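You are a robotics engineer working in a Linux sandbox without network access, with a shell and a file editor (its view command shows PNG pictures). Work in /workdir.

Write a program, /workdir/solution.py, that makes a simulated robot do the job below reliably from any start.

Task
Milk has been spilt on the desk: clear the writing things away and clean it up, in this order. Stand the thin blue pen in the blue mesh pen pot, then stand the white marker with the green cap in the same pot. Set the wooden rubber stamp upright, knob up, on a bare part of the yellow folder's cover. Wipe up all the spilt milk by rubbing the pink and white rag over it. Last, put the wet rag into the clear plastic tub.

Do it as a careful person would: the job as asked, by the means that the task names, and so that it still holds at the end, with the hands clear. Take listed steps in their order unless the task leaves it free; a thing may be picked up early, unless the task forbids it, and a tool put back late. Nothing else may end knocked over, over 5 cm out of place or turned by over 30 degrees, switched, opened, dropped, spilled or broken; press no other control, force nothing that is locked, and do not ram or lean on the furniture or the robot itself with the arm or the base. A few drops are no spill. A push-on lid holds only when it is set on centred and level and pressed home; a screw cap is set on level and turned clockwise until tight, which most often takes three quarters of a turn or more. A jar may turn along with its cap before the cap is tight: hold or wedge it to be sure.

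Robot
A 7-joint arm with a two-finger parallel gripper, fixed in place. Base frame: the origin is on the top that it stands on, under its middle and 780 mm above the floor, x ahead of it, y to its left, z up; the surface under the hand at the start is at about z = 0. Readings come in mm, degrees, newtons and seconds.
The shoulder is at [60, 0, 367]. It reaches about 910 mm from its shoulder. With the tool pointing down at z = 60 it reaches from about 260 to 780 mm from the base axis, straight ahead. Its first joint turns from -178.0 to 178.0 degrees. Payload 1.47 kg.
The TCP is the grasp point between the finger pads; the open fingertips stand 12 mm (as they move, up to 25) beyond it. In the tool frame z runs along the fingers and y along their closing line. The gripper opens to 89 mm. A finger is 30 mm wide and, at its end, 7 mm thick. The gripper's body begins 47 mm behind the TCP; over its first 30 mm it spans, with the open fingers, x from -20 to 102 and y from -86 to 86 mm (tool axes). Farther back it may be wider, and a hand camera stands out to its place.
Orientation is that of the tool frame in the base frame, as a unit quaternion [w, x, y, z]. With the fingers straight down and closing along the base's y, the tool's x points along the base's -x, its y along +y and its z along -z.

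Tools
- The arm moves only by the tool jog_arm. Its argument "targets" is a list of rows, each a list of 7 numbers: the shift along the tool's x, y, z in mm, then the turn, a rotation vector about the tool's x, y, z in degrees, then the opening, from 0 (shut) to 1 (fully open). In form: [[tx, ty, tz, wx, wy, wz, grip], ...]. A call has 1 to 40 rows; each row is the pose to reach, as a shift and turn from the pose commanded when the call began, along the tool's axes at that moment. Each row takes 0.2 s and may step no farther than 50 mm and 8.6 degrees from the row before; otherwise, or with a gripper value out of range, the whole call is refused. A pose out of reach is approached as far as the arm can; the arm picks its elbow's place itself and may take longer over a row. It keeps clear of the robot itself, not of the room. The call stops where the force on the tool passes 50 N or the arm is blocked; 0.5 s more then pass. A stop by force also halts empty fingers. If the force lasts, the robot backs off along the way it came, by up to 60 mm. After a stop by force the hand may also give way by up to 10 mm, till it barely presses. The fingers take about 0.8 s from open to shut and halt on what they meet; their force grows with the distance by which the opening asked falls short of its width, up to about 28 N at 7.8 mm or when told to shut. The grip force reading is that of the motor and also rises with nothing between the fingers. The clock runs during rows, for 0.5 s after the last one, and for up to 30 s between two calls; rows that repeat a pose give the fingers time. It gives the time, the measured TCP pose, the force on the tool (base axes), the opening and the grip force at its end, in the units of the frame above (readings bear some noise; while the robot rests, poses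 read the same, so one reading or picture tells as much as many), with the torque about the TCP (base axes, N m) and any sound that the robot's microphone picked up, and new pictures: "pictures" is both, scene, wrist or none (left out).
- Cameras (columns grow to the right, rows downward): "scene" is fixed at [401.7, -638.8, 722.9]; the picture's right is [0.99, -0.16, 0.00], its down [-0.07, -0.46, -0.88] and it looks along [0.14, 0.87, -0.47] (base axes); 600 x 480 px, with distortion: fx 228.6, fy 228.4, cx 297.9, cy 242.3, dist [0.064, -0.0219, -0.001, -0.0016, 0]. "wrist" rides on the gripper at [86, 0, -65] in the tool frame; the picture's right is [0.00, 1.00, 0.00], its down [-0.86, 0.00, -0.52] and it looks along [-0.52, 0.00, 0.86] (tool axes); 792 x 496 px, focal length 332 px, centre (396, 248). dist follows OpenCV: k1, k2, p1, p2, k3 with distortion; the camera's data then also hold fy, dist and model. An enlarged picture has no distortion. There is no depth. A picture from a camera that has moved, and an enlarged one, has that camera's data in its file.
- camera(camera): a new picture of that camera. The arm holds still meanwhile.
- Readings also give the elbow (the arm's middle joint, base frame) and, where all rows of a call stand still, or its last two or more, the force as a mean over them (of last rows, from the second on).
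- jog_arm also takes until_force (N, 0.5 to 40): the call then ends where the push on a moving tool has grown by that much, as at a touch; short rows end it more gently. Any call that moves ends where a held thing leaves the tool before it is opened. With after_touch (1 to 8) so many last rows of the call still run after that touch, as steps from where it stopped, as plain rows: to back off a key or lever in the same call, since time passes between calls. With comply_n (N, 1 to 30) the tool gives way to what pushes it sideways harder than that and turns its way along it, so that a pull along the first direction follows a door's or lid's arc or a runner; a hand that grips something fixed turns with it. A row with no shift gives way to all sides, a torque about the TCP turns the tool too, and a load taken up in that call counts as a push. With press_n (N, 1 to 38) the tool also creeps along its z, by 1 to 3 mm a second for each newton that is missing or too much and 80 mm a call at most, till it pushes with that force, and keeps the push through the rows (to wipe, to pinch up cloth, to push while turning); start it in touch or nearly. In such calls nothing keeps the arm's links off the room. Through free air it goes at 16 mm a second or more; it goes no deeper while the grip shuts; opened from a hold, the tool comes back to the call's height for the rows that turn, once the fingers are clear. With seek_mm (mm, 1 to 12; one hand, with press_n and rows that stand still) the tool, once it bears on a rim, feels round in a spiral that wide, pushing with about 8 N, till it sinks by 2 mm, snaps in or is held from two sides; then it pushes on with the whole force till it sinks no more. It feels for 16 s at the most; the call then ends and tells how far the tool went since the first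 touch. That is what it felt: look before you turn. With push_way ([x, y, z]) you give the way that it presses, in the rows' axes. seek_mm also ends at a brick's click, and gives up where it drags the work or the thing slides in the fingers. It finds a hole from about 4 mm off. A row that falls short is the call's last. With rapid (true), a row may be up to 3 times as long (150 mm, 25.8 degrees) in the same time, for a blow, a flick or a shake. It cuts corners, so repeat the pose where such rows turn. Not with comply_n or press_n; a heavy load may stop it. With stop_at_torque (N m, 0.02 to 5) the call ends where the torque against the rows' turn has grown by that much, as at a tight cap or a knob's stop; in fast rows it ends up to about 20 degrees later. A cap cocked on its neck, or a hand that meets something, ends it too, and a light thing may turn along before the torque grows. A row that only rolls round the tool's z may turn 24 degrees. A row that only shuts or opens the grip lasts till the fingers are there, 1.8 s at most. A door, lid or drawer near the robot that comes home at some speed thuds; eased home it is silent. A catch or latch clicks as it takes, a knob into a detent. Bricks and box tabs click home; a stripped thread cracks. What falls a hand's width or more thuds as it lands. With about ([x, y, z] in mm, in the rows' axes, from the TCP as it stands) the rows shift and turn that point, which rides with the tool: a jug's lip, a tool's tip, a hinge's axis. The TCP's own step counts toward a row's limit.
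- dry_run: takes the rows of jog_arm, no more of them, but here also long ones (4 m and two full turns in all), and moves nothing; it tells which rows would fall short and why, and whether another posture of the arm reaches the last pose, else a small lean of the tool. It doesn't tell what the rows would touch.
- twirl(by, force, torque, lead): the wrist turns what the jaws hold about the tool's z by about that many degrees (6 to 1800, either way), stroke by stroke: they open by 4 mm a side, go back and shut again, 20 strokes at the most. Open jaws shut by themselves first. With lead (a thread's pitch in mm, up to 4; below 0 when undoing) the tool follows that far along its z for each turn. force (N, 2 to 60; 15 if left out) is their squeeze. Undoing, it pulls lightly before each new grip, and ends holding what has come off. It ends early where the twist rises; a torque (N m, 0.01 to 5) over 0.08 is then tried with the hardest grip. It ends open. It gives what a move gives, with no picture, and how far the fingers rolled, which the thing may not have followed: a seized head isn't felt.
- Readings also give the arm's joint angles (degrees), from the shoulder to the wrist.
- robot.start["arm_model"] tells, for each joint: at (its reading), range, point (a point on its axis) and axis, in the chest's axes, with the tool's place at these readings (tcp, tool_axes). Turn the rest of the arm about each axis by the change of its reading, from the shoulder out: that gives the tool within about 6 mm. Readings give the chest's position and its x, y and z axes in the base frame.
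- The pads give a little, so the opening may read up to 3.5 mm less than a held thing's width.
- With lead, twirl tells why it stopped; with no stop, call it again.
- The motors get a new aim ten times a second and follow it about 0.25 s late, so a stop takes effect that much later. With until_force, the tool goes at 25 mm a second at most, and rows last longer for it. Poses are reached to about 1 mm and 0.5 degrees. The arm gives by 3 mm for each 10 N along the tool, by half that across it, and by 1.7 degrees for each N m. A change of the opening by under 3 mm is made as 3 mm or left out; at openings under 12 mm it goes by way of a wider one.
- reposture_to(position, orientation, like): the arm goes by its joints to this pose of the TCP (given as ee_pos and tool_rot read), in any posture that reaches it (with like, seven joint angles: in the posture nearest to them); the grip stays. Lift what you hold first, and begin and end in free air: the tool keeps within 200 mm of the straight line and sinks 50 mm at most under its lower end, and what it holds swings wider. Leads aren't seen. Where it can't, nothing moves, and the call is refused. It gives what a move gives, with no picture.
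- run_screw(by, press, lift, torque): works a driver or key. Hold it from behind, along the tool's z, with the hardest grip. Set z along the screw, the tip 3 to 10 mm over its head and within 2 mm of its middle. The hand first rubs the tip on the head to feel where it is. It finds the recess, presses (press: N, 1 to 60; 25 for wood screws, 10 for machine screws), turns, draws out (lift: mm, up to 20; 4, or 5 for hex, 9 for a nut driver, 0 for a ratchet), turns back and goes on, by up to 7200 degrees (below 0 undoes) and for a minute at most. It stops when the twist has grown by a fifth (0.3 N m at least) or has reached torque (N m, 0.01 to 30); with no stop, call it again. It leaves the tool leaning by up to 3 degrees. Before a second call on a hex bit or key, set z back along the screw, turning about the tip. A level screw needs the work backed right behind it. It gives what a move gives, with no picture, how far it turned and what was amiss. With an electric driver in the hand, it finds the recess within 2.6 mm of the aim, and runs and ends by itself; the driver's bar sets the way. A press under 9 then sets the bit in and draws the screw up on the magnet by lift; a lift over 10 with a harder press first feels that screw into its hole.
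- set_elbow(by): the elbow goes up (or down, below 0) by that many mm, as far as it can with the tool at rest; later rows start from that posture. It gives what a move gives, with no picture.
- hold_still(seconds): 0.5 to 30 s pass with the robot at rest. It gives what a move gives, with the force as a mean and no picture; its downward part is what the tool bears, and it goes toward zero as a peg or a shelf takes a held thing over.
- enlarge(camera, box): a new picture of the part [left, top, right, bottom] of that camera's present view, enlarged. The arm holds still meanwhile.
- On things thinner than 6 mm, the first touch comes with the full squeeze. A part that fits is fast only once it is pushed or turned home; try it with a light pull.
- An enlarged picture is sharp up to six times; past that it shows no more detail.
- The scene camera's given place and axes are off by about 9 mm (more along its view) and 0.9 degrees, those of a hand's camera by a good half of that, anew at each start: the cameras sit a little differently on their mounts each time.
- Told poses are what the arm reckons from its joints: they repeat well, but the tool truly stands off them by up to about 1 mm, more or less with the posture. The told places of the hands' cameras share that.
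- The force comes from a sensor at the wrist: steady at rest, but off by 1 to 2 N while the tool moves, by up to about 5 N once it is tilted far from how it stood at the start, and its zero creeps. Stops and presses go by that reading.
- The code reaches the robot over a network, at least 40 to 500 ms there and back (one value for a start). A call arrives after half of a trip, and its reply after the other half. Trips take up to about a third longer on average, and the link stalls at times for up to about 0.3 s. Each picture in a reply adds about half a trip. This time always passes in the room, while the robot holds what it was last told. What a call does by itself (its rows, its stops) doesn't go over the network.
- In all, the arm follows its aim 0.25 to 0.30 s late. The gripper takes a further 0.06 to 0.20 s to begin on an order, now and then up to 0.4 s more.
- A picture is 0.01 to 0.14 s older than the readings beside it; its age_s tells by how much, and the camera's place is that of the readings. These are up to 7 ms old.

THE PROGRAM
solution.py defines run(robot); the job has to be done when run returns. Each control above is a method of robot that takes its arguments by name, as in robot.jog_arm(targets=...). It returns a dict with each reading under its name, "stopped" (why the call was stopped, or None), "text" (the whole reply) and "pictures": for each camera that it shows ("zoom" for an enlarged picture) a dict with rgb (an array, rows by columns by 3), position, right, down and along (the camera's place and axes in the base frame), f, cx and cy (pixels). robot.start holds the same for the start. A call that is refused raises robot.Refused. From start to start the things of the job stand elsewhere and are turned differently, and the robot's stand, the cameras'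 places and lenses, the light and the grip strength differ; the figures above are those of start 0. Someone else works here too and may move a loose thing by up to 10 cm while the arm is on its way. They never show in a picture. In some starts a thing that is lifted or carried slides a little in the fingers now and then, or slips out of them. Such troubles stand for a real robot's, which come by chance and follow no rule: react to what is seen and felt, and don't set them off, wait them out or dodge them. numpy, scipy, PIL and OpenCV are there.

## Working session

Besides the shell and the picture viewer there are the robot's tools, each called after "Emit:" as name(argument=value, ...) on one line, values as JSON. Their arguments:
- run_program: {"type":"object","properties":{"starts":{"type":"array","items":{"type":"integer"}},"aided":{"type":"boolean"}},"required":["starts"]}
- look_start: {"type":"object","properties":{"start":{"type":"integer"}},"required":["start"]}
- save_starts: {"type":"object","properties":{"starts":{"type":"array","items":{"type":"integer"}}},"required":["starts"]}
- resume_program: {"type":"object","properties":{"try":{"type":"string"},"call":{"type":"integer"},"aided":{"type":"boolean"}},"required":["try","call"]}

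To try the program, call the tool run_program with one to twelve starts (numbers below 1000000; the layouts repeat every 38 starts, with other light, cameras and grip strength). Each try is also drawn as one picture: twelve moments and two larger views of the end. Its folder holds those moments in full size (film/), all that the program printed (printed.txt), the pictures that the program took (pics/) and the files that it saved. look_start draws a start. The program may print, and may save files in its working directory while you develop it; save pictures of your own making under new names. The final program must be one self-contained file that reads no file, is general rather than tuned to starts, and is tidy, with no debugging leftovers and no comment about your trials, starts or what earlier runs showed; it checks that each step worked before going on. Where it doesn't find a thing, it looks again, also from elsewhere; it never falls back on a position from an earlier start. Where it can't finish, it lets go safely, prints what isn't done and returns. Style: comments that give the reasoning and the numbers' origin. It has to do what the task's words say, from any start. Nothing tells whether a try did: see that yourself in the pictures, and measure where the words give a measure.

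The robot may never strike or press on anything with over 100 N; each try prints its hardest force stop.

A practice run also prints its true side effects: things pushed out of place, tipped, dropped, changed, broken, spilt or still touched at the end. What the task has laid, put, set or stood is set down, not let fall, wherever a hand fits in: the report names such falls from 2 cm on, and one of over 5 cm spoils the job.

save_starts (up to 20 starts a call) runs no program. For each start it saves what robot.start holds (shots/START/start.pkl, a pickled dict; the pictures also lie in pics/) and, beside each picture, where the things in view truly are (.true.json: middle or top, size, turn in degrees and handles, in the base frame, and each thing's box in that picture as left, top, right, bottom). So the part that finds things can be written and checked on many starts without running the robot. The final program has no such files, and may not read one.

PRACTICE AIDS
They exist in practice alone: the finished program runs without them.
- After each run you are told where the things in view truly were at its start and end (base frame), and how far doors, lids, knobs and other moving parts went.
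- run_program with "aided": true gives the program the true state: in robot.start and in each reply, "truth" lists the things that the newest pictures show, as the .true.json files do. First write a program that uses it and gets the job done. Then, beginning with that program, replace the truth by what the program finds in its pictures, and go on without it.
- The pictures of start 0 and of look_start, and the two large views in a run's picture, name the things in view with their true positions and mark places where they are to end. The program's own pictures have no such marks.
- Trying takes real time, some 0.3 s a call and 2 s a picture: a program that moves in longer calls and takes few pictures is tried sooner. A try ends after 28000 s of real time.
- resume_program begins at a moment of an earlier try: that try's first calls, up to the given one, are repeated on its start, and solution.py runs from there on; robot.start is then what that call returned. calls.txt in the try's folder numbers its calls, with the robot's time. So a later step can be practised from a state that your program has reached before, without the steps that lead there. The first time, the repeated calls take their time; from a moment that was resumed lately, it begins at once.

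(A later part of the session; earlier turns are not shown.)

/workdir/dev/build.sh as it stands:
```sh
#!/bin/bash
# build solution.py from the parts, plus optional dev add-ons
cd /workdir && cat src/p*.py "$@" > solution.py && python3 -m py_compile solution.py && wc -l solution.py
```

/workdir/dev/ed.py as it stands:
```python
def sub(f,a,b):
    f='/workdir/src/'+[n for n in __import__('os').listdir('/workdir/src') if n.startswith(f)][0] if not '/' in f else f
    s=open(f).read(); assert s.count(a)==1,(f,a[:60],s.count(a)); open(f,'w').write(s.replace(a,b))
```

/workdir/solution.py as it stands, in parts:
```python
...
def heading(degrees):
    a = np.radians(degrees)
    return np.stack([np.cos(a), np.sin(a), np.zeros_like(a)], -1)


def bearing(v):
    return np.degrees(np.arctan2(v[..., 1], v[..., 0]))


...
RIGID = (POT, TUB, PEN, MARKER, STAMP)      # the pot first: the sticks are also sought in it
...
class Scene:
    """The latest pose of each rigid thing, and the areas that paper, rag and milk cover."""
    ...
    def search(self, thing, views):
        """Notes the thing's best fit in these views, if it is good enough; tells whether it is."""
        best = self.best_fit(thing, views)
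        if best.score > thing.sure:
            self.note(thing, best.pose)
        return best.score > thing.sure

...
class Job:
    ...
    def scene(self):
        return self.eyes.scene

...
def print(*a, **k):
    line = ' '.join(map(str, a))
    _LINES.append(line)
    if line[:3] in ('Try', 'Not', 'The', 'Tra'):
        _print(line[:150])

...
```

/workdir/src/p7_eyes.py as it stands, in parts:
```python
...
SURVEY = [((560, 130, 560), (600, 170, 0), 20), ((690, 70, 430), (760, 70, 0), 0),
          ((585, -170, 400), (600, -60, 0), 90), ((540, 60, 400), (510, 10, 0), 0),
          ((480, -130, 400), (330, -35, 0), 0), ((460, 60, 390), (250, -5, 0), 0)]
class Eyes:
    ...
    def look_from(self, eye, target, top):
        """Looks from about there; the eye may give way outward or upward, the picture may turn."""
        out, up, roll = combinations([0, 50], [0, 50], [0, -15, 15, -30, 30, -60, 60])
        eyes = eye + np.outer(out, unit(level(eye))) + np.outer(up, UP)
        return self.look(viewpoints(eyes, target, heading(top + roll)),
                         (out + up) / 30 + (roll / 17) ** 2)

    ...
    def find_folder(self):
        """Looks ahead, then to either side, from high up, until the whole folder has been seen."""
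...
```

View /workdir/tmp/b.png

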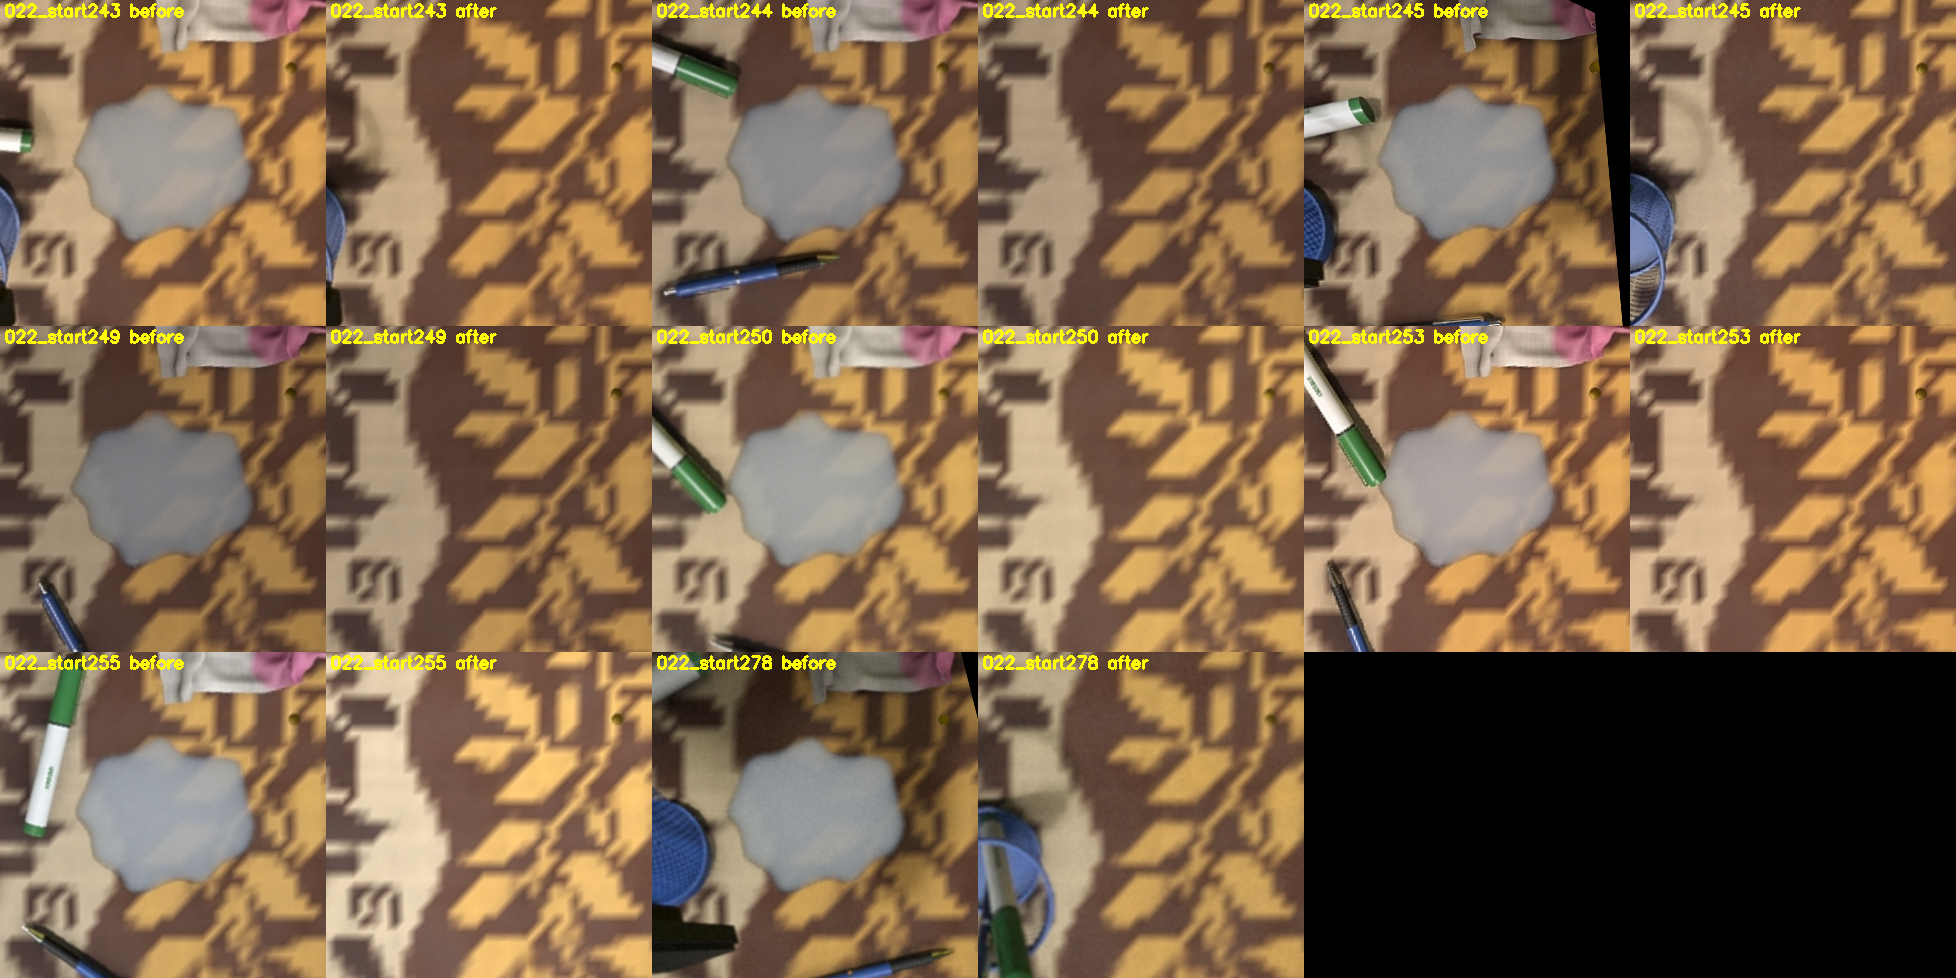

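```bash
cd /workdir; sed -n 28,165p src/p1_geometry.py; cat src/p3_view.py
```

```text
UP = np.array([0.0, 0.0, 1.0])
Pose = namedtuple("Pose", "pos rot")


def length(v):
    return np.linalg.norm(v, axis=-1)


def unit(v):
    v = np.asarray(v, float)
    return v / np.maximum(length(v), 1e-9)[..., None]


def dot(a, b):
    return (a * b).sum(-1, keepdims=True)


def level(v):
    """The horizontal part of a vector."""
    return np.asarray(v, float) * [1, 1, 0]


def at_height(point, z):
    return np.array([point[0], point[1], z], float)


def heading(degrees):
    a = np.radians(degrees)
    return np.stack([np.cos(a), np.sin(a), np.zeros_like(a)], -1)


def bearing(v):
    return np.degrees(np.arctan2(v[..., 1], v[..., 0]))


def turn(axis, degrees):
    """Matrices that turn about the axis by the angle."""
    vectors = unit(axis) * np.radians(degrees)[..., None]
    matrices = Rotation.from_rotvec(vectors.reshape(-1, 3)).as_matrix()
    return matrices.reshape(vectors.shape[:-1] + (3, 3))


def angle_about(a, b, axis):
    return np.degrees(np.arctan2(dot(np.cross(a, b), axis), dot(a, b)))[..., 0]


def angle_between(a, b):
    return np.degrees(np.arccos(np.clip(dot(unit(a), unit(b))[..., 0], -1, 1)))


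def frame(z, y):
    """Axes (as columns) with this z and with y as near to the given one as can be."""
    z = unit(z)
    y = unit(y - dot(y, z) * z)
    return np.stack([np.cross(y, z), y, np.broadcast_to(z, y.shape)], -1)


def apply(rot, v):
    return np.einsum("...ij,...j->...i", rot, v)


def combinations(*choices):
    """One flat array for each list of choices, together running through all mixes."""
    return [g.ravel() for g in np.meshgrid(*map(np.atleast_1d, choices), indexing="ij")]


def pick(poses, index):
    return Pose(poses.pos[index], poses.rot[index])


def shifted(pose, by):
    return Pose(pose.pos + by, pose.rot)


def compose(a, b):
    return Pose(a.pos + apply(a.rot, b.pos), a.rot @ b.rot)


def invert(pose):
    back = np.swapaxes(pose.rot, -1, -2)
    return Pose(-apply(back, pose.pos), back)


def between(a, b, shares):
    """Poses on the straight way from a to b, turning about one axis."""
    spin = Rotation.from_matrix(a.rot.T @ b.rot).as_rotvec()
    return Pose(a.pos + np.outer(shares, b.pos - a.pos),
                a.rot @ Rotation.from_rotvec(np.outer(shares, spin)).as_matrix())


def outside(excess):
    """Signed distance to a solid, from the distances beyond its pairs of faces."""
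    return length(np.maximum(excess, 0)) + np.minimum(excess.max(-1), 0)


def block(centre, axes, half):
    return lambda p: outside(np.abs((p - centre) @ axes) - half)


def drum(centre, radius, top):
    return lambda p: outside(np.stack([length(p[..., :2] - centre[:2]) - radius,
                                       p[..., 2] - top], -1))


def wall(outline, top):
    """A thin upright wall along the line where the function `outline` is zero."""
    return lambda p: outside(np.stack([np.abs(outline(p)) - 2, p[..., 2] - top], -1))


def rod(a, b, radius):
    def distance(p):
        share = np.clip(dot(p - a, b - a) / dot(b - a, b - a), 0, 1)
        return length(p - a - share * (b - a)) - radius
    return distance


# ----------------------------------------------------------------------------------
# The arm. Lengths are those of robot.start["arm_model"] turned back to its rest posture.
# ----------------------------------------------------------------------------------

SHOULDER = np.array([60.0, 0.0, 367.0])
UPPER_ARM = np.array([52.5, 0.0, 293.0])     # shoulder to elbow
FOREARM = np.array([77.5, 0.0, -342.5])      # elbow to wrist
WRIST_ASIDE, WRIST_BACK = 76.0, 247.0        # the wrist, seen from the TCP
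JOINT_LOW = np.array([-175, -116, -175, -3, -175, -95, -175.0])
JOINT_HIGH = np.array([175, 118, 175, 181, 175, 178, 175.0])
FULL_OPENING = 88.8


def forward(joints):
    """Tool poses and spheres round the arm's links, for rows of joint angles."""
    q = np.moveaxis(np.asarray(joints, float), -1, 0)
    sideways = np.array([0.0, 1.0, 0.0])
    upper = turn(UP, q[0]) @ turn(sideways, q[1]) @ turn(UP, q[2])
    fore = upper @ turn(sideways, q[3] - 180)
    hand = fore @ turn(-UP, q[4]) @ turn(sideways, q[5])
    elbow = SHOULDER + upper @ UPPER_ARM
    wrist = elbow + fore @ FOREARM


# ----------------------------------------------------------------------------------
# Pictures
# ----------------------------------------------------------------------------------

def lookup(image, pixels):
    """The image's values at these (column, row) places; 0 outside it."""
    flat = pixels.reshape(-1, 2).astype(np.float32)
    if not len(flat):
        return np.zeros(pixels.shape[:-1] + image.shape[2:], image.dtype)
    # cv2.remap wants a map of two dimensions, each below 32767.
    padded = np.resize(flat, (math.ceil(len(flat) / 1024), 1024, 2))
    values = cv2.remap(image, padded, None, cv2.INTER_LINEAR).reshape((-1,) + image.shape[2:])
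    return values[:len(flat)].reshape(pixels.shape[:-1] + image.shape[2:])


def blur(image, sigma):
    return cv2.GaussianBlur(image, (0, 0), sigma)


class Chart:
    """A square grid laid over the desk, for redrawing pictures as seen from straight above."""

    def __init__(self, centre, half, step):
        self.step = step
        self.corner = level(centre) - [half, half, 0]
        ticks = np.arange(0, 2 * half + step / 2, step)
        x, y = np.meshgrid(ticks, ticks)
        self.points = self.corner + np.stack([x, y, np.zeros_like(x)], -1)

    def point(self, column, row):
        return self.corner + self.step * np.stack([column, row, np.zeros_like(row)], -1)

    def cell(self, points):
        return (points - self.corner)[..., :2] / self.step

    def disc(self, diameter):
        size = 2 * round(diameter / self.step / 2) + 1
        return cv2.getStructuringElement(cv2.MORPH_ELLIPSE, (size, size))

    def grown(self, mask, by):
        """The mask with its outline moved outward by so many mm; inward, if below 0."""
        change = cv2.dilate if by > 0 else cv2.erode
        return change(mask.astype(np.uint8), self.disc(2 * abs(by))) > 0

    def opened(self, mask, radius):
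        return self.grown(self.grown(mask, -radius), radius)

    def closed(self, mask, radius):
        return self.grown(self.grown(mask, radius), -radius)

    def hull(self, mask):
        corners = cv2.convexHull(np.argwhere(mask)[:, ::-1].astype(np.int32))
        return cv2.fillConvexPoly(np.zeros(mask.shape, np.uint8), corners, 1) > 0

    def swept(self, path, radius):
        """The cells within a radius of the line through these points."""
        cells = np.round(self.cell(path)).astype(np.int32)
        return self.grown(cv2.polylines(np.zeros(self.points.shape[:2], np.uint8), [cells], False, 1),
                          radius)

    def area(self, mask):
        return mask.sum() * self.step ** 2

    def depth(self, mask):
        """How far each cell lies inside the mask."""
        return ndimage.distance_transform_edt(mask) * self.step


def ramp(x, zero, one):
    """0 at the first limit and 1 at the second, level beyond both."""
    return np.clip((x - zero) / (one - zero), 0, 1)


# How far a pixel has each colour, from red = log(R/G) and yellow = log(G/B), both 0 on the
# white paper, and light, which is 0 on the brighter parts of the picture. Measured (red,
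# yellow): pen and pot (-0.27, -0.38), cap (-0.6, 0.64), folder (0.32, 1.45), wood (0.3, 0.57),
# tub (0.11, 0.03), milk (-0.01, 0.07), the rag's pink (0.5, -0.15) and ivory (0.04, 0.12),
# the desk cloth's cream (0.12, 0.28), brown (0.35, 0.3) and orange (0.26, 0.62).
COLOURS = {
    "blue": lambda red, yellow, light: ramp(yellow, -0.02, -0.26) * ramp(red, 0.05, -0.08),
    "green": lambda red, yellow, light: ramp(red, -0.15, -0.45) * ramp(yellow, 0.05, 0.25),
    "yellow": lambda red, yellow, light: (ramp(yellow - 2 * red, 0.3, 0.5) * ramp(yellow, 0.7, 0.95)
                                          * ramp(red, 0.02, 0.12)),
    "wood": lambda red, yellow, light: (ramp(yellow, 0.33, 0.45) * ramp(yellow - 2 * red, 0.42, 0.26)
                                        * ramp(red, 0.16, 0.22)),
    "lilac": lambda red, yellow, light: (ramp(yellow - red, 0.1, -0.04) * ramp(yellow, 0.24, 0.08)
                                         * ramp(red, 0.04, 0.08) * ramp(red, 0.33, 0.22)),
    "pink": lambda red, yellow, light: (ramp(red, 0.2, 0.35) * ramp(yellow, 0.08, -0.02)
                                        * ramp(light, -1.3, -0.9)),
    "white": lambda red, yellow, light: (ramp(np.abs(red), 0.13, 0.07) * ramp(yellow, 0.23, 0.16)
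                                         * ramp(yellow, -0.14, -0.06) * ramp(light, -1.1, -0.7)),
    "ivory": lambda red, yellow, light: (COLOURS["white"](red, yellow, light) * ramp(yellow, 0.01, 0.07)
                                         * ramp(yellow - red, -0.04, 0.02)),
    "milky": lambda red, yellow, light: (ramp(yellow, 0.19, 0.14) * ramp(yellow, -0.12, -0.06)
                                         * ramp(red, 0.25, 0.2) * ramp(light, -1.6, -1.2)),
    "dark": lambda red, yellow, light: (ramp(np.abs(red), 0.2, 0.1) * ramp(np.abs(yellow), 0.3, 0.18)
                                        * ramp(light, -0.5, -0.85)),
    "smooth": lambda red, yellow, light: ramp(blur(np.abs(light - blur(light, 3)), 3), 0.045, 0.02),
    "cloth": lambda red, yellow, light: ramp(red, 0.04, 0.09) * ramp(yellow, 0.14, 0.22),
}


class View:
    """One picture with its camera; the hulls round the robot and its load are blanked out."""

    def __init__(self, picture, robot=(), load=()):
        self.rgb = np.asarray(picture["rgb"], np.uint8)
        self.focal, self.middle = picture["f"], np.array([picture["cx"], picture["cy"]])
        self.told_axes = np.stack([picture[k] for k in ("right", "down", "along")], -1)
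        self.told_place = np.array(picture["position"], float)
        self.robot, self.load = robot, load
        self.correct(np.zeros(6), np.zeros(2))

    def showing_load(self):
        view = copy.copy(self)
        view.load, view.maps = (), {}
        return view

    def correct(self, mount, cast):
        """Sets the camera's mounting error (shift, and turn in degrees) and its colour cast."""
        self.place = self.told_place + self.told_axes @ mount[:3]
        self.axes = self.told_axes @ Rotation.from_rotvec(mount[3:], degrees=True).as_matrix()
        self.mount, self.cast, self.maps = mount, cast, {}

    def pixel(self, points):
        local = (points - self.place) @ self.axes
        return self.middle - 0.5 + self.focal * local[..., :2] / np.maximum(local[..., 2:], 1.0)

    def ray(self, pixels):
        local = (np.asarray(pixels, float) + 0.5 - self.middle) / self.focal
        return np.concatenate([local, np.ones_like(local[..., :1])], -1) @ self.axes.T

    def on_plane(self, pixels, z=0.0):
        rays = self.ray(pixels)
        return self.place + rays * (z - self.place[2]) / np.minimum(rays[..., 2:], -1e-3)

    def sample(self, image, points):
        return lookup(image, self.pixel(points))

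    def logs(self):
        """log(R/G), log(G/B) and the log of the brightness; a slight blur tames the grain."""
        logs = np.log(blur(self.rgb.astype(np.float32), 0.7) + 2)
        return np.dstack([logs[..., 0] - logs[..., 1], logs[..., 1] - logs[..., 2], logs.mean(2)])

    def colour(self, name):
        """A map of how far each pixel has the colour; black pixels have none but "dark"."""
        if name not in self.maps:
            red, yellow, light = np.moveaxis(self.logs, -1, 0)
            share = COLOURS[name](red - self.cast[0], yellow - self.cast[1],
                                  light - np.percentile(light[::4, ::4], 90))
            if name != "dark":
                share = share * ramp(self.rgb.max(2), 18.0, 34.0)
            self.maps[name] = (share * self.clear).astype(np.float32)
        return self.maps[name]

    def mark_raised_wood(self, others):
        """Adds the colour "raised wood": wood where other views show something else on the desk.

        The cloth's orange has the stamp's colour, but it lies flat and so looks alike from all sides.
        """
        rows, columns = np.mgrid[0.5:self.rgb.shape[0]:2, 0.5:self.rgb.shape[1]:2]
        pixels = np.dstack([columns, rows])
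        spots, own, clear = self.on_plane(pixels), lookup(self.logs, pixels), lookup(self.clear, pixels)
        least, total, count = np.ones_like(clear), 0.03, 0.1      # unseen spots get 0.3
        for other in others:
            if length(other.place - self.place) > 60:
                both = (clear * other.sample(other.clear, spots) > 0.99).astype(np.float32)
                change = (own - other.sample(other.logs, spots)) * both[..., None]
                change[..., :2] -= (self.cast - other.cast) * both[..., None]
                # Exposure and the arm's soft shadow change the brightness of wide areas.
                change[..., 2] -= blur(change[..., 2], 14) / (blur(both, 14) + 1e-3)
                unlike = ramp(blur(length(blur(change, 0.8)), 1.0), 0.07, 0.18)
                least = np.where(both > 0, np.minimum(least, unlike), least)
                total, count = total + both * unlike, count + both
        # The least misses where the stamp overlaps itself; the mean also marks what it hides.
        raised = ((np.minimum(least, total / count) + total / count) / 2).astype(np.float32)
        self.maps["raised wood"] = self.colour("wood") * cv2.resize(raised, self.rgb.shape[1::-1])

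    @property
    def clear(self):
        """1 where the picture shows the room, 0 where it is blanked out."""
        if "clear" not in self.maps:
            self.maps["clear"] = mask = np.ones(self.rgb.shape[:2], np.float32)
            for corners in (*self.robot, *self.load):
                pixels = np.round(np.clip(self.pixel(corners), -2e4, 2e4)).astype(np.int32)
                cv2.fillConvexPoly(mask, cv2.convexHull(pixels), 0.0)
        return self.maps["clear"]


def matched_pixels(first, second, chart):
    """Pixels of two views that show the same spots, matched in their redrawn top views."""
    greys, seen = [], True
    for view in (first, second):
        grey = np.log(view.sample(view.rgb.astype(np.float32).mean(2), chart.points) + 8)
        # Taking out the local mean makes the match blind to shadows and exposure.
        grey = blur(grey, 1.0) - blur(grey, 12)
        greys.append(np.clip(128 + 200 * grey, 0, 255).astype(np.uint8))
        seen = seen & (view.sample(view.clear, chart.points) > 0.99)
    seen = cv2.erode(seen.astype(np.uint8), chart.disc(50))
    corners = cv2.goodFeaturesToTrack(greys[0], 250, 0.08, 10, mask=seen, blockSize=9)
    if corners is None:
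        return np.zeros((0, 2)), np.zeros((0, 2))
    flow = dict(winSize=(21, 21), maxLevel=3)
    there, found, misfit = cv2.calcOpticalFlowPyrLK(greys[0], greys[1], corners, None, **flow)
    back = cv2.calcOpticalFlowPyrLK(greys[1], greys[0], there, None, **flow)[0]
    good = ((found > 0) & (misfit < 14) & (length(back - corners) < 0.4))[:, 0]
    return (first.pixel(chart.point(*corners[good, 0].T)),
            second.pixel(chart.point(*there[good, 0].T)))


def calibrate(views, pairs, chart, doubt):
    """The mounting error of the views' camera: it makes the pairs agree on the desk's pattern.

    doubt is its stated size (mm, degrees), which holds the fit where matches are few.
    Also returns how many matches agree.
    """
    matches = [(a, b, *matched_pixels(a, b, chart)) for a, b in pairs]

    def misfit(mount):
        for view in views:
            view.correct(mount, view.cast)
        errors = [(a.on_plane(in_a) - b.on_plane(in_b))[:, :2].ravel() for a, b, in_a, in_b in matches]
        return np.concatenate(errors + [mount / np.repeat(doubt, 3)])

    mount = views[0].mount
    # Matches on things above the desk disagree; a narrowing robust loss drops them.
    for scale in (8.0, 3.0, 1.2, 0.5):
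        mount = optimize.least_squares(misfit, mount, loss="cauchy", f_scale=scale,
                                       x_scale=[1, 1, 1, 0.1, 0.1, 0.1], max_nfev=25).x
    return mount, int((np.abs(misfit(mount)) < 1).sum() / 2)


def cast_between(views, known, points):
    """The colour cast of the views' camera, from spots that views of a known cast show as well."""
    changes = []
    for a, b in itertools.product(views, known):
        both = points[a.sample(a.clear, points) * b.sample(b.clear, points) > 0.99]
        changes.append((a.sample(a.logs, both) - b.sample(b.logs, both))[:, :2] + b.cast)
    return np.median(np.vstack(changes + [np.zeros((1, 2))]), 0)
```

```bash
cd /workdir; cat src/p4_find.py
```

```text
# ----------------------------------------------------------------------------------
# Finding things. A rigid thing is a set of coloured edges; its pose is the one at which
# the pictures show each colour inside its edge and not outside. Sizes are from pictures.
# ----------------------------------------------------------------------------------

# A faint edge may have its own colour on both sides; there any step in the picture counts.
Edge = namedtuple("Edge", "colour weight inside outside faint", defaults=[False])
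Fit = namedtuple("Fit", "pose score")


def edge(colour, weight, points, outward, depths, faint=False):
    """Pairs of probes astride an outline; mixed depths give both a wide and a sharp optimum."""
    depth = np.resize(np.array(depths, float), points.shape[-2])[:, None]
    return Edge(colour, weight, points - depth * outward, points + depth * outward, faint)


def circle(count):
    return heading(np.arange(count) * 360 / count)


def yaws(step, span=360):
    return turn(UP, np.arange(0.0, span, step))


def oblong(half_x, half_y, count):
    """Points along the straight parts of a rectangle's four sides, and their outward normals."""
    normals = np.repeat(circle(4), count, 0)
    along = np.cross(UP, normals) * np.tile(np.linspace(-0.75, 0.75, count), 4)[:, None]
    return (normals + along) * [half_x, half_y, 0], normals


class Stick:
    """A pen or marker. Its z runs from the end that should stand uppermost to the other one."""
    sure = 0.55                          # the least score that is taken for a sighting
    slants, best_slant = np.arange(40, 101, 10), 58      # between the fingers and its lower end
    rise = 118.0                         # it comes down from 20 mm over the pot's rim

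    def __init__(self, name, half, radius, bands, holds, pot_allowance):
        self.name, self.half, self.radius = name, half, radius
        self.pot_allowance = pot_allowance      # makes up for the contrast that is lost in the pot
        self.bands = bands      # colour, from, to, weight
        self.holds = holds      # place along z, and its cost: near an end, for the pot is deep
        self.colour, begin, end, _ = bands[0]
        self.coloured = np.linspace(begin + 20, end - 20, 3)
        self.spheres = np.array([(0, 0, z, radius)
                                 for z in np.linspace(radius - half, half - radius, 15)])

    def ends(self, pose):
        """Both ends, the lower one first."""
        reach = self.half * pose.rot[:, 2] * math.copysign(1, pose.rot[2, 2])
        return pose.pos - reach, pose.pos + reach

    def solid(self, pose):
        return rod(*self.ends(pose), self.radius + 1)

    def edges(self, eye):
        front = unit(level(eye))[:, None]
        side = np.cross(UP, front)
        for colour, begin, end, weight in self.bands:
            count = max(2, round((end - begin) / 8))
            middle = np.linspace(begin + 3, end - 3, count).repeat(2)[:, None] * UP
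            outward = side * np.resize([1, -1], 2 * count)[:, None]
            yield edge(colour, 0.75 * weight, middle + self.radius * outward, outward,
                       [2, 2, 3.5, 3.5])
            ends = np.tile([begin, end], 3)[:, None] * UP + 0.8 * self.radius * front
            yield edge(colour, 0.25 * weight, ends, np.tile([-1, 1], 3)[:, None] * UP,
                       [1.5, 1.5, 3, 3, 6, 6])


class Pot:
    """The mesh is nearly clear; its solid floor and its rim show."""
    name, sure = "pot", 0.42
    radius, height, floor = 40.0, 98.0, 2.0

    def solid(self, pose):
        return wall(lambda p: length(level(p - pose.pos)) - self.radius + 1, self.height)

    def edges(self, eye):
        outward = circle(24)
        yield edge("blue", 0.4, self.radius * outward + self.floor * UP, outward, [3, 6, 12])
        rim = (self.radius - 1) * outward + (self.height - 3) * UP
        across = unit(np.cross(np.cross(UP, outward), eye[:, None] - rim))
        yield Edge("blue", 0.6, rim, rim + np.resize([5, 7, -6], 24)[:, None] * across)


class Tub:
    """Its long side is its x. The floor shows best; the rim where no wall lies behind it."""
    name, sure = "tub", 0.3
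    half, height = np.array([80.0, 55.0]), 60.0

    def beyond_rim(self, pose, points):
        return outside(np.abs((points - pose.pos) @ pose.rot[:, :2]) - self.half)

    def solid(self, pose):
        return wall(lambda p: self.beyond_rim(pose, p) + 2, self.height)

    def edges(self, eye):
        floor, outward = oblong(*(self.half - 6), 8)
        yield edge("lilac", 0.6, floor, outward, [3, 6, 12, 20])
        rim = oblong(*self.half, 8)[0] + self.height * UP
        facing = dot(eye[:, None] - rim, outward - 0.1 * UP) > 0
        yield edge("lilac", 0.4, np.where(facing, floor, rim), outward, [2, 4, 8])


class Folder:
    """The yellow cover, on a sloping stack. Its x is its long side; x and y lead off the robot."""
    name, half = "folder", np.array([175.0, 124.5])

    def solid(self, pose):
        # The blue folders under it stand out by up to 50 mm toward the robot.
        return block(pose.pos + pose.rot @ [3, -25, -28], pose.rot, np.array([182, 150, 30]))


class Stamp:
    """Its origin is the middle of its sole, its x the sole's long side. It is held by its knob."""
    name, sure = "stamp", 0.5
    half, knob, radius = np.array([31.0, 16.0, 10.5]), 62.0, 15.5
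    holds, slants, best_slant, rise = [(knob, 0)], np.arange(0, 71, 10), 30, 40.0
    spheres = np.array([(0, 0, knob, radius)] + [(x, y, 10, 10) for x in (-22, 0, 22) for y in (-7, 7)])

    def solid(self, pose):
        body = block(pose.pos + self.half[2] * pose.rot[:, 2], pose.rot, self.half)
        handle = rod(pose.pos, pose.pos + self.knob * pose.rot[:, 2], self.radius + 1)
        return lambda p: np.minimum(body(p), handle(p))

    def edges(self, eye):
        """On the cloth's orange it shows by a fine outline alone, round a knob without pattern."""
        towards, knob = unit(eye - self.knob * UP), self.knob * UP
        outward = circle(20) @ frame(towards, np.cross(towards, UP + 1e-3)).mT
        yield edge("wood", 0.45, knob + self.radius * outward, outward, [1.3], faint=True)
        yield edge("wood", -0.25, knob + 0.6 * self.radius * outward, outward, [1.3], faint=True)
        yield edge("raised wood", 0.1, knob + self.radius * outward, outward, [3, 7])
        # The block's outline is made of two of the four rounded edges along each axis.
        axes, signs, shares = combinations(range(3), [1, -1], [-0.7, 0, 0.7])
        along = np.eye(3)[axes]
        outward = signs[:, None] * unit(np.cross(along, eye[:, None]))
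        rim = (np.sign(outward) + shares[:, None] * along + UP) * (self.half - 1.6)
        yield edge("wood", 0.25, rim, outward, [1.3], faint=True)
        core = np.vstack([knob + 10 * circle(8), np.outer([25, 35, 45, 53, 61, 70], UP),
                          np.stack(combinations([-24, -10, 10, 24], [-9, 9], 16), -1)])
        yield Edge("raised wood", 0.3, core, None)


class Rag:
    """A pinched fold holds the fingers 3.6 mm apart; the rest hangs 145 mm below their tips."""
    name, radius, rise = "rag", 1.0, 185.0
    spheres = np.array([(0, 0, -80, 45), (0, 0, -125, 45.0)])
    hull = np.vstack([radius * circle(8) + z * UP for radius, z in ((22, 8), (60, -70), (60, -155))])


PEN = Stick("pen", 71, 4.8, [("blue", -62, 20, 0.65), ("dark", 20, 53, 0.35)],
            [(-52, 0), (-45, 0.4), (-36, 1.5), (42, 2.5), (34, 3.5)], 0.13)
MARKER = Stick("marker", 68, 9, [("green", -68, -20, 0.55), ("white", -20, 61, 0.35),
                                 ("green", 61, 68, 0.1)],
               [(-52, 0), (-45, 0.4), (-37, 1.5), (52, 1), (45, 1.4), (37, 2.5)], 0.27)
POT, TUB, FOLDER, STAMP, RAG = Pot(), Tub(), Folder(), Stamp(), Rag()
RIGID = (POT, TUB, PEN, MARKER, STAMP)      # the pot first: the sticks are also sought in it


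def contrast(view, part, inside, outside):
    """How clearly the view shows an edge at each pair of probes, and whether it shows them."""
    colour, seen = lookup(view.colour(part.colour), inside), lookup(view.clear, inside)
    if outside is None:
        return colour, seen
    seen = seen * lookup(view.clear, outside)
    if part.faint:
        step = ramp(length(lookup(view.logs, inside) - lookup(view.logs, outside)), 0.04, 0.2)
        return step * (0.3 + 0.7 * colour), seen
    return colour - lookup(view.colour(part.colour), outside), seen


def probe(thing, poses, views):
    """For each edge: its weight, each probe's contrast summed over the views, and how many see it."""
    for parts in zip(*(thing.edges(apply(poses.rot.mT, view.place - poses.pos)) for view in views)):
        total, sight = 0, 0
        for view, part in zip(views, parts):
            values, seen = contrast(view, part, *(
                None if probes is None else view.pixel(poses.pos[:, None] + probes @ poses.rot.mT)
                for probes in (part.inside, part.outside)))
            total, sight = total + values * seen, sight + seen
        yield parts[0].weight, total, sight


def score(thing, poses, views):
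    """For each pose, the mean contrast across the thing's edges: 1 at best, about 0 by chance."""
    # What few of the views show, or only in part, doesn't count in full.
    enough = np.interp(len(views), [1, 2, 7], [0.6, 0.8, 2.5])
    return sum(weight * total.mean(1) / np.maximum(sight.mean(1), enough)
               for weight, total, sight in probe(thing, poses, views))


def share_in_view(thing, poses, view):
    return np.mean([sight.mean(1) for _, _, sight in probe(thing, poses, [view])], 0)


def change_since(thing, poses, view, earlier):
    """The share of a thing's contrast that has changed since earlier views from the same place.

    Only probes count that are in sight both times; 0.15 is added to the whole, for the noise.
    """
    change, whole = 0, 0.15
    for (weight, now, seen), (_, then, sight) in zip(probe(thing, poses, [view]),
                                                     probe(thing, poses, earlier)):
        then = then / np.maximum(sight, 1)
        change = change + weight * (then * seen - now * np.minimum(sight, 1)).mean(1)
        whole = whole + weight * then.mean(1)
    return np.abs(change) / np.maximum(whole, 0.15)


def freedoms(shifts, turns):
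    """The ways in which a fit may move a thing: rows of a shift and a turn, each a first step."""
    return np.array([[*s, 0, 0, 0] for s in shifts] + [[0, 0, 0, *t] for t in turns], float)


SLIDING = freedoms(4 * np.eye(3)[:2], [6 * UP])
FLOATING = freedoms(4 * np.eye(3), 4 * np.eye(3))


def fit(thing, starts, views, ways, keep=8, doubt=lambda poses: 0):
    """Cross-entropy search: a cloud of poses round each good start draws in on its best sixth."""
    def merit(poses):
        return score(thing, poses, views) - doubt(poses)

    poses = pick(starts, np.argsort(-merit(starts))[:keep])
    random, count, size = np.random.default_rng(0), len(poses.pos), 18 * len(ways)
    mean, cloud = np.zeros((count, 1, len(ways))), np.tile(np.eye(len(ways)), (count, 1, 1))

    def moved(steps):
        moves = steps @ ways
        turns = turn(moves[..., 3:], length(moves[..., 3:]))
        return Pose((poses.pos[:, None] + moves[..., :3]).reshape(-1, 3),
                    (turns @ poses.rot[:, None]).reshape(-1, 3, 3))

    for rounds in range(3 * len(ways)):
        steps = random.normal(size=(len(mean), size, len(ways))) @ np.linalg.cholesky(cloud).mT
        scores = merit(moved(mean + steps)).reshape(-1, size)
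        best = np.take_along_axis(steps, np.argsort(-scores)[:, :size // 6, None], 1)
        mean = mean + best.mean(1, keepdims=True)
        cloud = 0.4 * cloud + 0.6 * best.mT @ best / (size // 6)
        if rounds == 3:      # by now the two best clouds have shown themselves
            left = np.argsort(-scores.max(1))[:2]
            poses, mean, cloud = pick(poses, left), mean[left], cloud[left]
    scores = merit(moved(mean))
    return Fit(pick(moved(mean), scores.argmax()), scores.max())


def fit_in_pot(stick, pot, views):
    """The likeliest of all the ways in which a stick can stand in the pot.

    The pen's blue is lost against the pot's, so a stroke of its colour also counts where it is
    darker than both its sides. A view counts as far as it shows the stick from the side.
    """
    disc = (35 - stick.radius) * np.vstack([k / 4 * circle(max(6 * k, 1)) for k in range(5)])
    mouth = np.vstack([disc[:37], (37 - stick.radius) * circle(60)]) + (POT.height - 2) * UP
    foot, top, sign = combinations(range(len(disc)), range(len(mouth)), [1, -1])
    upward = unit(mouth[top] - disc[foot])
    poses = Pose(pot.pos + disc[foot] + 3 * UP + stick.half * upward,
                 frame(sign[:, None] * upward, np.array([0, 1.0, 0])))
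    scores, axes = stick.pot_allowance, poses.rot[:, None, :, 2]
    for colour, begin, end, _ in stick.bands:
        middle = poses.pos[:, None] + np.arange(begin + 4, end, 8.0)[:, None] * axes
        total, sight = 0, 0
        for view in views:
            side, pixels = np.cross(axes, unit(view.place - middle)), view.pixel(middle)
            across = view.pixel(middle + stick.radius * unit(side)) - pixels
            maps = np.dstack([view.colour(colour), view.logs[..., 2]])
            left, right, *inner = (lookup(maps, pixels + k * across) for k in (-1.55, 1.55, -0.5, 0.5))
            share, light = np.moveaxis(np.mean(inner, 0), -1, 0)
            steps = [np.maximum(share - beside[..., 0], share * ramp(beside[..., 1] - light, 0, 0.25))
                     for beside in (left, right)]
            seen = lookup(view.clear, pixels) * ramp(length(side), 0.1, 0.45)
            total, sight = total + (np.minimum(*steps) * seen).mean(1), sight + seen.mean(1)
        scores = scores + total / np.maximum(sight, 1.3) / len(stick.bands)
    return Fit(pick(poses, scores.argmax()), scores.max())


def overlay(views, colour, points):
    """How far the views that see these points agree that they have the colour."""
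    total = sum(view.sample(view.colour(colour), points) for view in views)
    return total / np.maximum(sum(view.sample(view.clear, points) for view in views), 1)


def peaks(chart, values, size, count):
    """The places of the strongest patches of about this size."""
    values = blur(values, size / chart.step / 3)
    rows, columns = np.nonzero((values >= cv2.dilate(values, chart.disc(size))) & (values > 0.05))
    best = np.argsort(-values[rows, columns])[:count]
    return chart.point(columns[best], rows[best])


def patches(mask):
    """The connected parts of a mask, largest first."""
    labels, count = ndimage.label(mask)
    return [labels == i + 1 for i in np.argsort(-np.bincount(labels.ravel())[1:])[:min(count, 12)]]


def spread(points, rots, anchors=0):
    """Poses of all these orientations that bring a place along the thing's z to each point."""
    point, rot, anchor = combinations(np.arange(len(points)), np.arange(len(rots)), anchors)
    return Pose(points[point] - anchor[:, None] * rots[rot, :, 2], rots[rot])
```

```bash
cd /workdir; python - <<'E'
import sys; sys.path.insert(0,'/workdir/dev')
from ed import sub
sub('p7','''        self.calibrated = set()
        self.scene = None
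''','''        self.calibrated = set()
        self.scene = None
        self.misses = 0      # how many surveys have failed to show everything
''')
sub('p7','''        """Looks the whole desk over and finds everything on it anew."""
        self.scene = scene = self.scene or Scene(self.find_folder())
        axes, views, fixed = scene.room.rot, [], []
        for number, (eye, target, top) in enumerate(SURVEY):
            views += self.look_from(axes @ eye, axes @ target, bearing(axes[:, 0]) + top)
''','''        """Looks the whole desk over and finds everything on it anew.

        After each survey that has missed something, all the viewpoints shift another way.
        """
        self.scene = scene = self.scene or Scene(self.find_folder())
        axes, views, fixed = scene.room.rot, [], []
        aside = 60 * heading(110.0 * self.misses) * (self.misses > 0)
        self.misses += 1      # until the end shows otherwise
        for number, (eye, target, top) in enumerate(SURVEY):
            views += self.look_from(axes @ (eye + aside), axes @ target, bearing(axes[:, 0]) + top)
''')
sub('p7','''        scene.earlier = {thing: fixed for thing in RIGID if thing is not held}
''','''        scene.earlier = {thing: fixed for thing in RIGID if thing is not held}
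        if not scene.lost and scene.milk is not None and scene.rag is not None:
            self.misses = 0
''')
sub('p7','''# how many surveys have failed to show everything''','''# how many surveys in a row have failed to show everything''')
E
sed -i 's/        aside = 60 \* heading(110.0 \* self.misses)/        shift = 60 * heading(110.0 * self.misses)/; s/axes @ (eye + aside)/axes @ (eye + shift)/' src/p7_eyes.py
cat > dev/tidy.py <<'E'
import ast,re,collections
text=open('/workdir/solution.py').read(); T=ast.parse(text)
words=collections.Counter(re.findall(r'[A-Za-z_]\w*',re.sub(r'#.*','',text)))
uses=collections.Counter()
for n in ast.walk(T):
    if isinstance(n,ast.Name) and isinstance(n.ctx,ast.Load): uses[n.id]+=1
    if isinstance(n,ast.Attribute) and isinstance(n.ctx,ast.Load): uses[n.attr]+=1
for n in ast.walk(T):
    names=[]
    if isinstance(n,(ast.FunctionDef,ast.ClassDef)): names=[n.name]
    if isinstance(n,ast.Name) and isinstance(n.ctx,ast.Store): names=[n.id]
    if isinstance(n,ast.Attribute) and isinstance(n.ctx,ast.Store): names=[n.attr]
    if isinstance(n,ast.alias): names=[n.asname or n.name]
    for x in names:
        if not uses[x] and x not in('_','__init__','run'): print('unused',x,getattr(n,'lineno',0))
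    if isinstance(n,ast.FunctionDef):
        loads={m.id for m in ast.walk(n) if isinstance(m,ast.Name) and isinstance(m.ctx,ast.Load)}
        for a in n.args.args:
            if a.arg not in loads and a.arg!='self': print('unused arg',n.name,a.arg)
        for m in ast.walk(n):
            if isinstance(m,ast.Name) and isinstance(m.ctx,ast.Store) and m.id not in loads and m.id!='_': print('unused local',n.name,m.id)
L=text.split('\n'); print(len(L),'lines;',collections.Counter(len(l) for l in L if len(l)>100))
for i,l in enumerate(L):
    if re.search(r'\b(trial|tries|earlier run|start \d|layout|truth|debug|TODO|practice)',l,re.I): print(i+1,l)
E
dev/build.sh; python dev/tidy.py; awk 'length>104{print FILENAME":"FNR": "$0}' src/*.py
```

```text
2307 solution.py
unused arg into_tub rag
unused arg into_tub grip
unused arg rag_aside rag
unused arg rag_aside grip
unused CAMERA_AXES 255
2308 lines; Counter({102: 16, 101: 10, 103: 7, 104: 5, 105: 4, 109: 3, 108: 2, 106: 2, 107: 1})
2261         """Tries a step until it has been seen to work; tells whether it did.
src/p1_geometry.py:233:             step = slopes @ np.linalg.solve(slopes.mT @ slopes + 0.05 * np.eye(6), miss[..., 0, :, None])
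src/p2_arm.py:207:         """Takes the load to `rise` over a plan's pose along straight lines, which keep it over the desk.
src/p5_scene.py:158:         return any(share_in_view(thing, pose, view) > 0.8 and score(thing, pose, [view]) < 0.25 * thing.sure
src/p6_plan.py:227:     sweeps = [Sweep(scene, hub, pivots[index], closings[index], joints) for _, index, joints in options[:40]]
src/p7_eyes.py:36:             load = [tool.pos + fingertip(0) * tool.rot[:, 2] + np.vstack([RAG.hull, -RAG.hull @ tool.rot.T])]
src/p7_eyes.py:51:         middle = whole.middle + whole.focal * slope * (1 + self.fixed["dist"][0] * min(slope @ slope, 1))
src/p7_eyes.py:172:             self.set_right("wrist", views, mount, colour_cast(views, self.scene.poses[FOLDER]), agreeing)
src/p8_job.py:28:         scene, close, fixed = self.scene, [self.eyes.snap()] if with_hand else [], self.eyes.watched(point)
src/p8_job.py:77:             """One view can't tell depth: the axis stays between the pads, and small changes are likelier."""
src/p8_job.py:80:             return (0.004 * (np.abs(seen_from_thing[:, 2] - place) + angle_between(local.rot[..., 2], axis))
src/p8_job.py:211:         seen = [each for each in RIGID if each in (target, thing) and views and scene.search(each, views)]
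src/p8_job.py:259:         """Lands the rag beside the wet and rubs it in two zigzags that cross; tells if there is a way."""
```

```bash
cd /workdir; grep -ln CAMERA_AXES dev/*.py; awk 'length>100{print substr(FILENAME,5,2)":"FNR":"$0}' src/*.py
```

```text
dev/lib.py
p1:231:            miss = np.concatenate([pos[..., None, :] - tools.pos, 5 * turning], -1)    # 5 mm a degree
p1:233:            step = slopes @ np.linalg.solve(slopes.mT @ slopes + 0.05 * np.eye(6), miss[..., 0, :, None])
p1:318:    body, links = carried(tool, BODY_SPHERES), np.column_stack([forward([joints])[1][0], LINK_RADII])
p1:400:        extra, joints = best_postures([pick(s, batch) for s in stations], solids, near, swing, forfeit)
p1:401:        options += [Option(cost[i] + e, i, q) for i, e, q in zip(batch, extra, joints) if e < np.inf]
p2:87:        return link_gap(solids, tracked(self.joints, poses), poses).min() >= room and self.allows(path)
p2:144:        """For each pose, the least distance of the hand and its load from the solids and the desk."""
p2:181:        """Turns all joints evenly. Where the robot refuses, its tool is led along the same curve."""
p2:207:        """Takes the load to `rise` over a plan's pose along straight lines, which keep it over the desk.
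p3:60:        return self.grown(cv2.polylines(np.zeros(self.points.shape[:2], np.uint8), [cells], False, 1),
p3:86:    "wood": lambda red, yellow, light: (ramp(yellow, 0.33, 0.45) * ramp(yellow - 2 * red, 0.42, 0.26)
p3:94:    "ivory": lambda red, yellow, light: (COLOURS["white"](red, yellow, light) * ramp(yellow, 0.01, 0.07)
p3:98:    "dark": lambda red, yellow, light: (ramp(np.abs(red), 0.2, 0.1) * ramp(np.abs(yellow), 0.3, 0.18)
p3:162:        The cloth's orange has the stamp's colour, but it lies flat and so looks alike from all sides.
p3:166:        spots, own, clear = self.on_plane(pixels), lookup(self.logs, pixels), lookup(self.clear, pixels)
p3:225:        errors = [(a.on_plane(in_a) - b.on_plane(in_b))[:, :2].ravel() for a, b, in_a, in_b in matches]
p4:121:    spheres = np.array([(0, 0, knob, radius)] + [(x, y, 10, 10) for x in (-22, 0, 22) for y in (-7, 7)])
p4:150:    hull = np.vstack([radius * circle(8) + z * UP for radius, z in ((22, 8), (60, -70), (60, -155))])
p4:175:    """For each edge: its weight, each probe's contrast summed over the views, and how many see it."""
p4:269:            left, right, *inner = (lookup(maps, pixels + k * across) for k in (-1.55, 1.55, -0.5, 0.5))
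p4:271:            steps = [np.maximum(share - beside[..., 0], share * ramp(beside[..., 1] - light, 0, 0.25))
p5:16:    return np.vstack([points[patch] for patch in patches(overlay(views, "yellow", points) > 0.5)[:1]]
p5:21:    """The folder's pose in a plane, from the oblong round its yellow; None unless all of it shows."""
p5:53:    points = apply(folder.rot, np.stack(combinations(*[range(-110, 111, 6)] * 2, 0), -1)) + folder.pos
p5:95:        return -outside(np.abs((self.on_cover(points) - folder.pos) @ folder.rot[:, :2]) - FOLDER.half)
p5:125:        corners = pose.pos + np.stack(combinations([-1, 1], [-1, 1], 0), -1) * stamp.half @ pose.rot.T
p5:158:        return any(share_in_view(thing, pose, view) > 0.8 and score(thing, pose, [view]) < 0.25 * thing.sure
p5:162:        """Finds the pot again at a glance; of all the things, only it shows clearly enough for that."""
p5:243:        """The desk's top is where all views show its cloth; what hangs over the edge shows in few."""
p5:261:                # Milk may creep or be pushed onto the cloth round it, but what is pale now is no milk.
p5:274:        seen = [view.sample(view.clear, points) * self.in_sight(view.place, points) for view in views]
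p6:36:    """Tool poses that put the camera at the eyes, on the target, with the picture's top as given."""
p6:226:    options = rank(cost, list(map(Pose, *stations)), scene.solids(), near, forfeit=40, shortlist=100)
p6:227:    sweeps = [Sweep(scene, hub, pivots[index], closings[index], joints) for _, index, joints in options[:40]]
p6:246:    return with_clearance(at_tips(spots[room.argmax()] + 30 * UP, rots), cost, scene.solids(), opening)
p7:36:            load = [tool.pos + fingertip(0) * tool.rot[:, 2] + np.vstack([RAG.hull, -RAG.hull @ tool.rot.T])]
p7:51:        middle = whole.middle + whole.focal * slope * (1 + self.fixed["dist"][0] * min(slope @ slope, 1))
p7:127:            views = self.look_from(480 * heading(azimuth) + 620 * UP, 540 * heading(azimuth), azimuth)
p7:156:        if not stamped or scene.cover_has_moved(views):      # the stamp would leave a hole in the map
p7:172:            self.set_right("wrist", views, mount, colour_cast(views, self.scene.poses[FOLDER]), agreeing)
p7:175:                mount, agreeing = calibrate(fixed, itertools.product(fixed, views), chart, [10, 0.9])
p7:188:        """Seeks a thing in the survey, and from close by where its fit is weak; tells if it is found.
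p8:28:        scene, close, fixed = self.scene, [self.eyes.snap()] if with_hand else [], self.eyes.watched(point)
p8:66:        """Sees whether the held thing has swung about the closing line, or slid, between the pads."""
p8:77:            """One view can't tell depth: the axis stays between the pads, and small changes are likelier."""
p8:80:            return (0.004 * (np.abs(seen_from_thing[:, 2] - place) + angle_between(local.rot[..., 2], axis))
p8:164:            options = plans(destination(scene, thing, self.grip, opening), thing.rise, scene.solids(),
p8:211:        seen = [each for each in RIGID if each in (target, thing) and views and scene.search(each, views)]
p8:259:        """Lands the rag beside the wet and rubs it in two zigzags that cross; tells if there is a way."""
p8:291:        """A thin film hardly shows: all of the spill is rubbed, and after that whatever still shows."""
```

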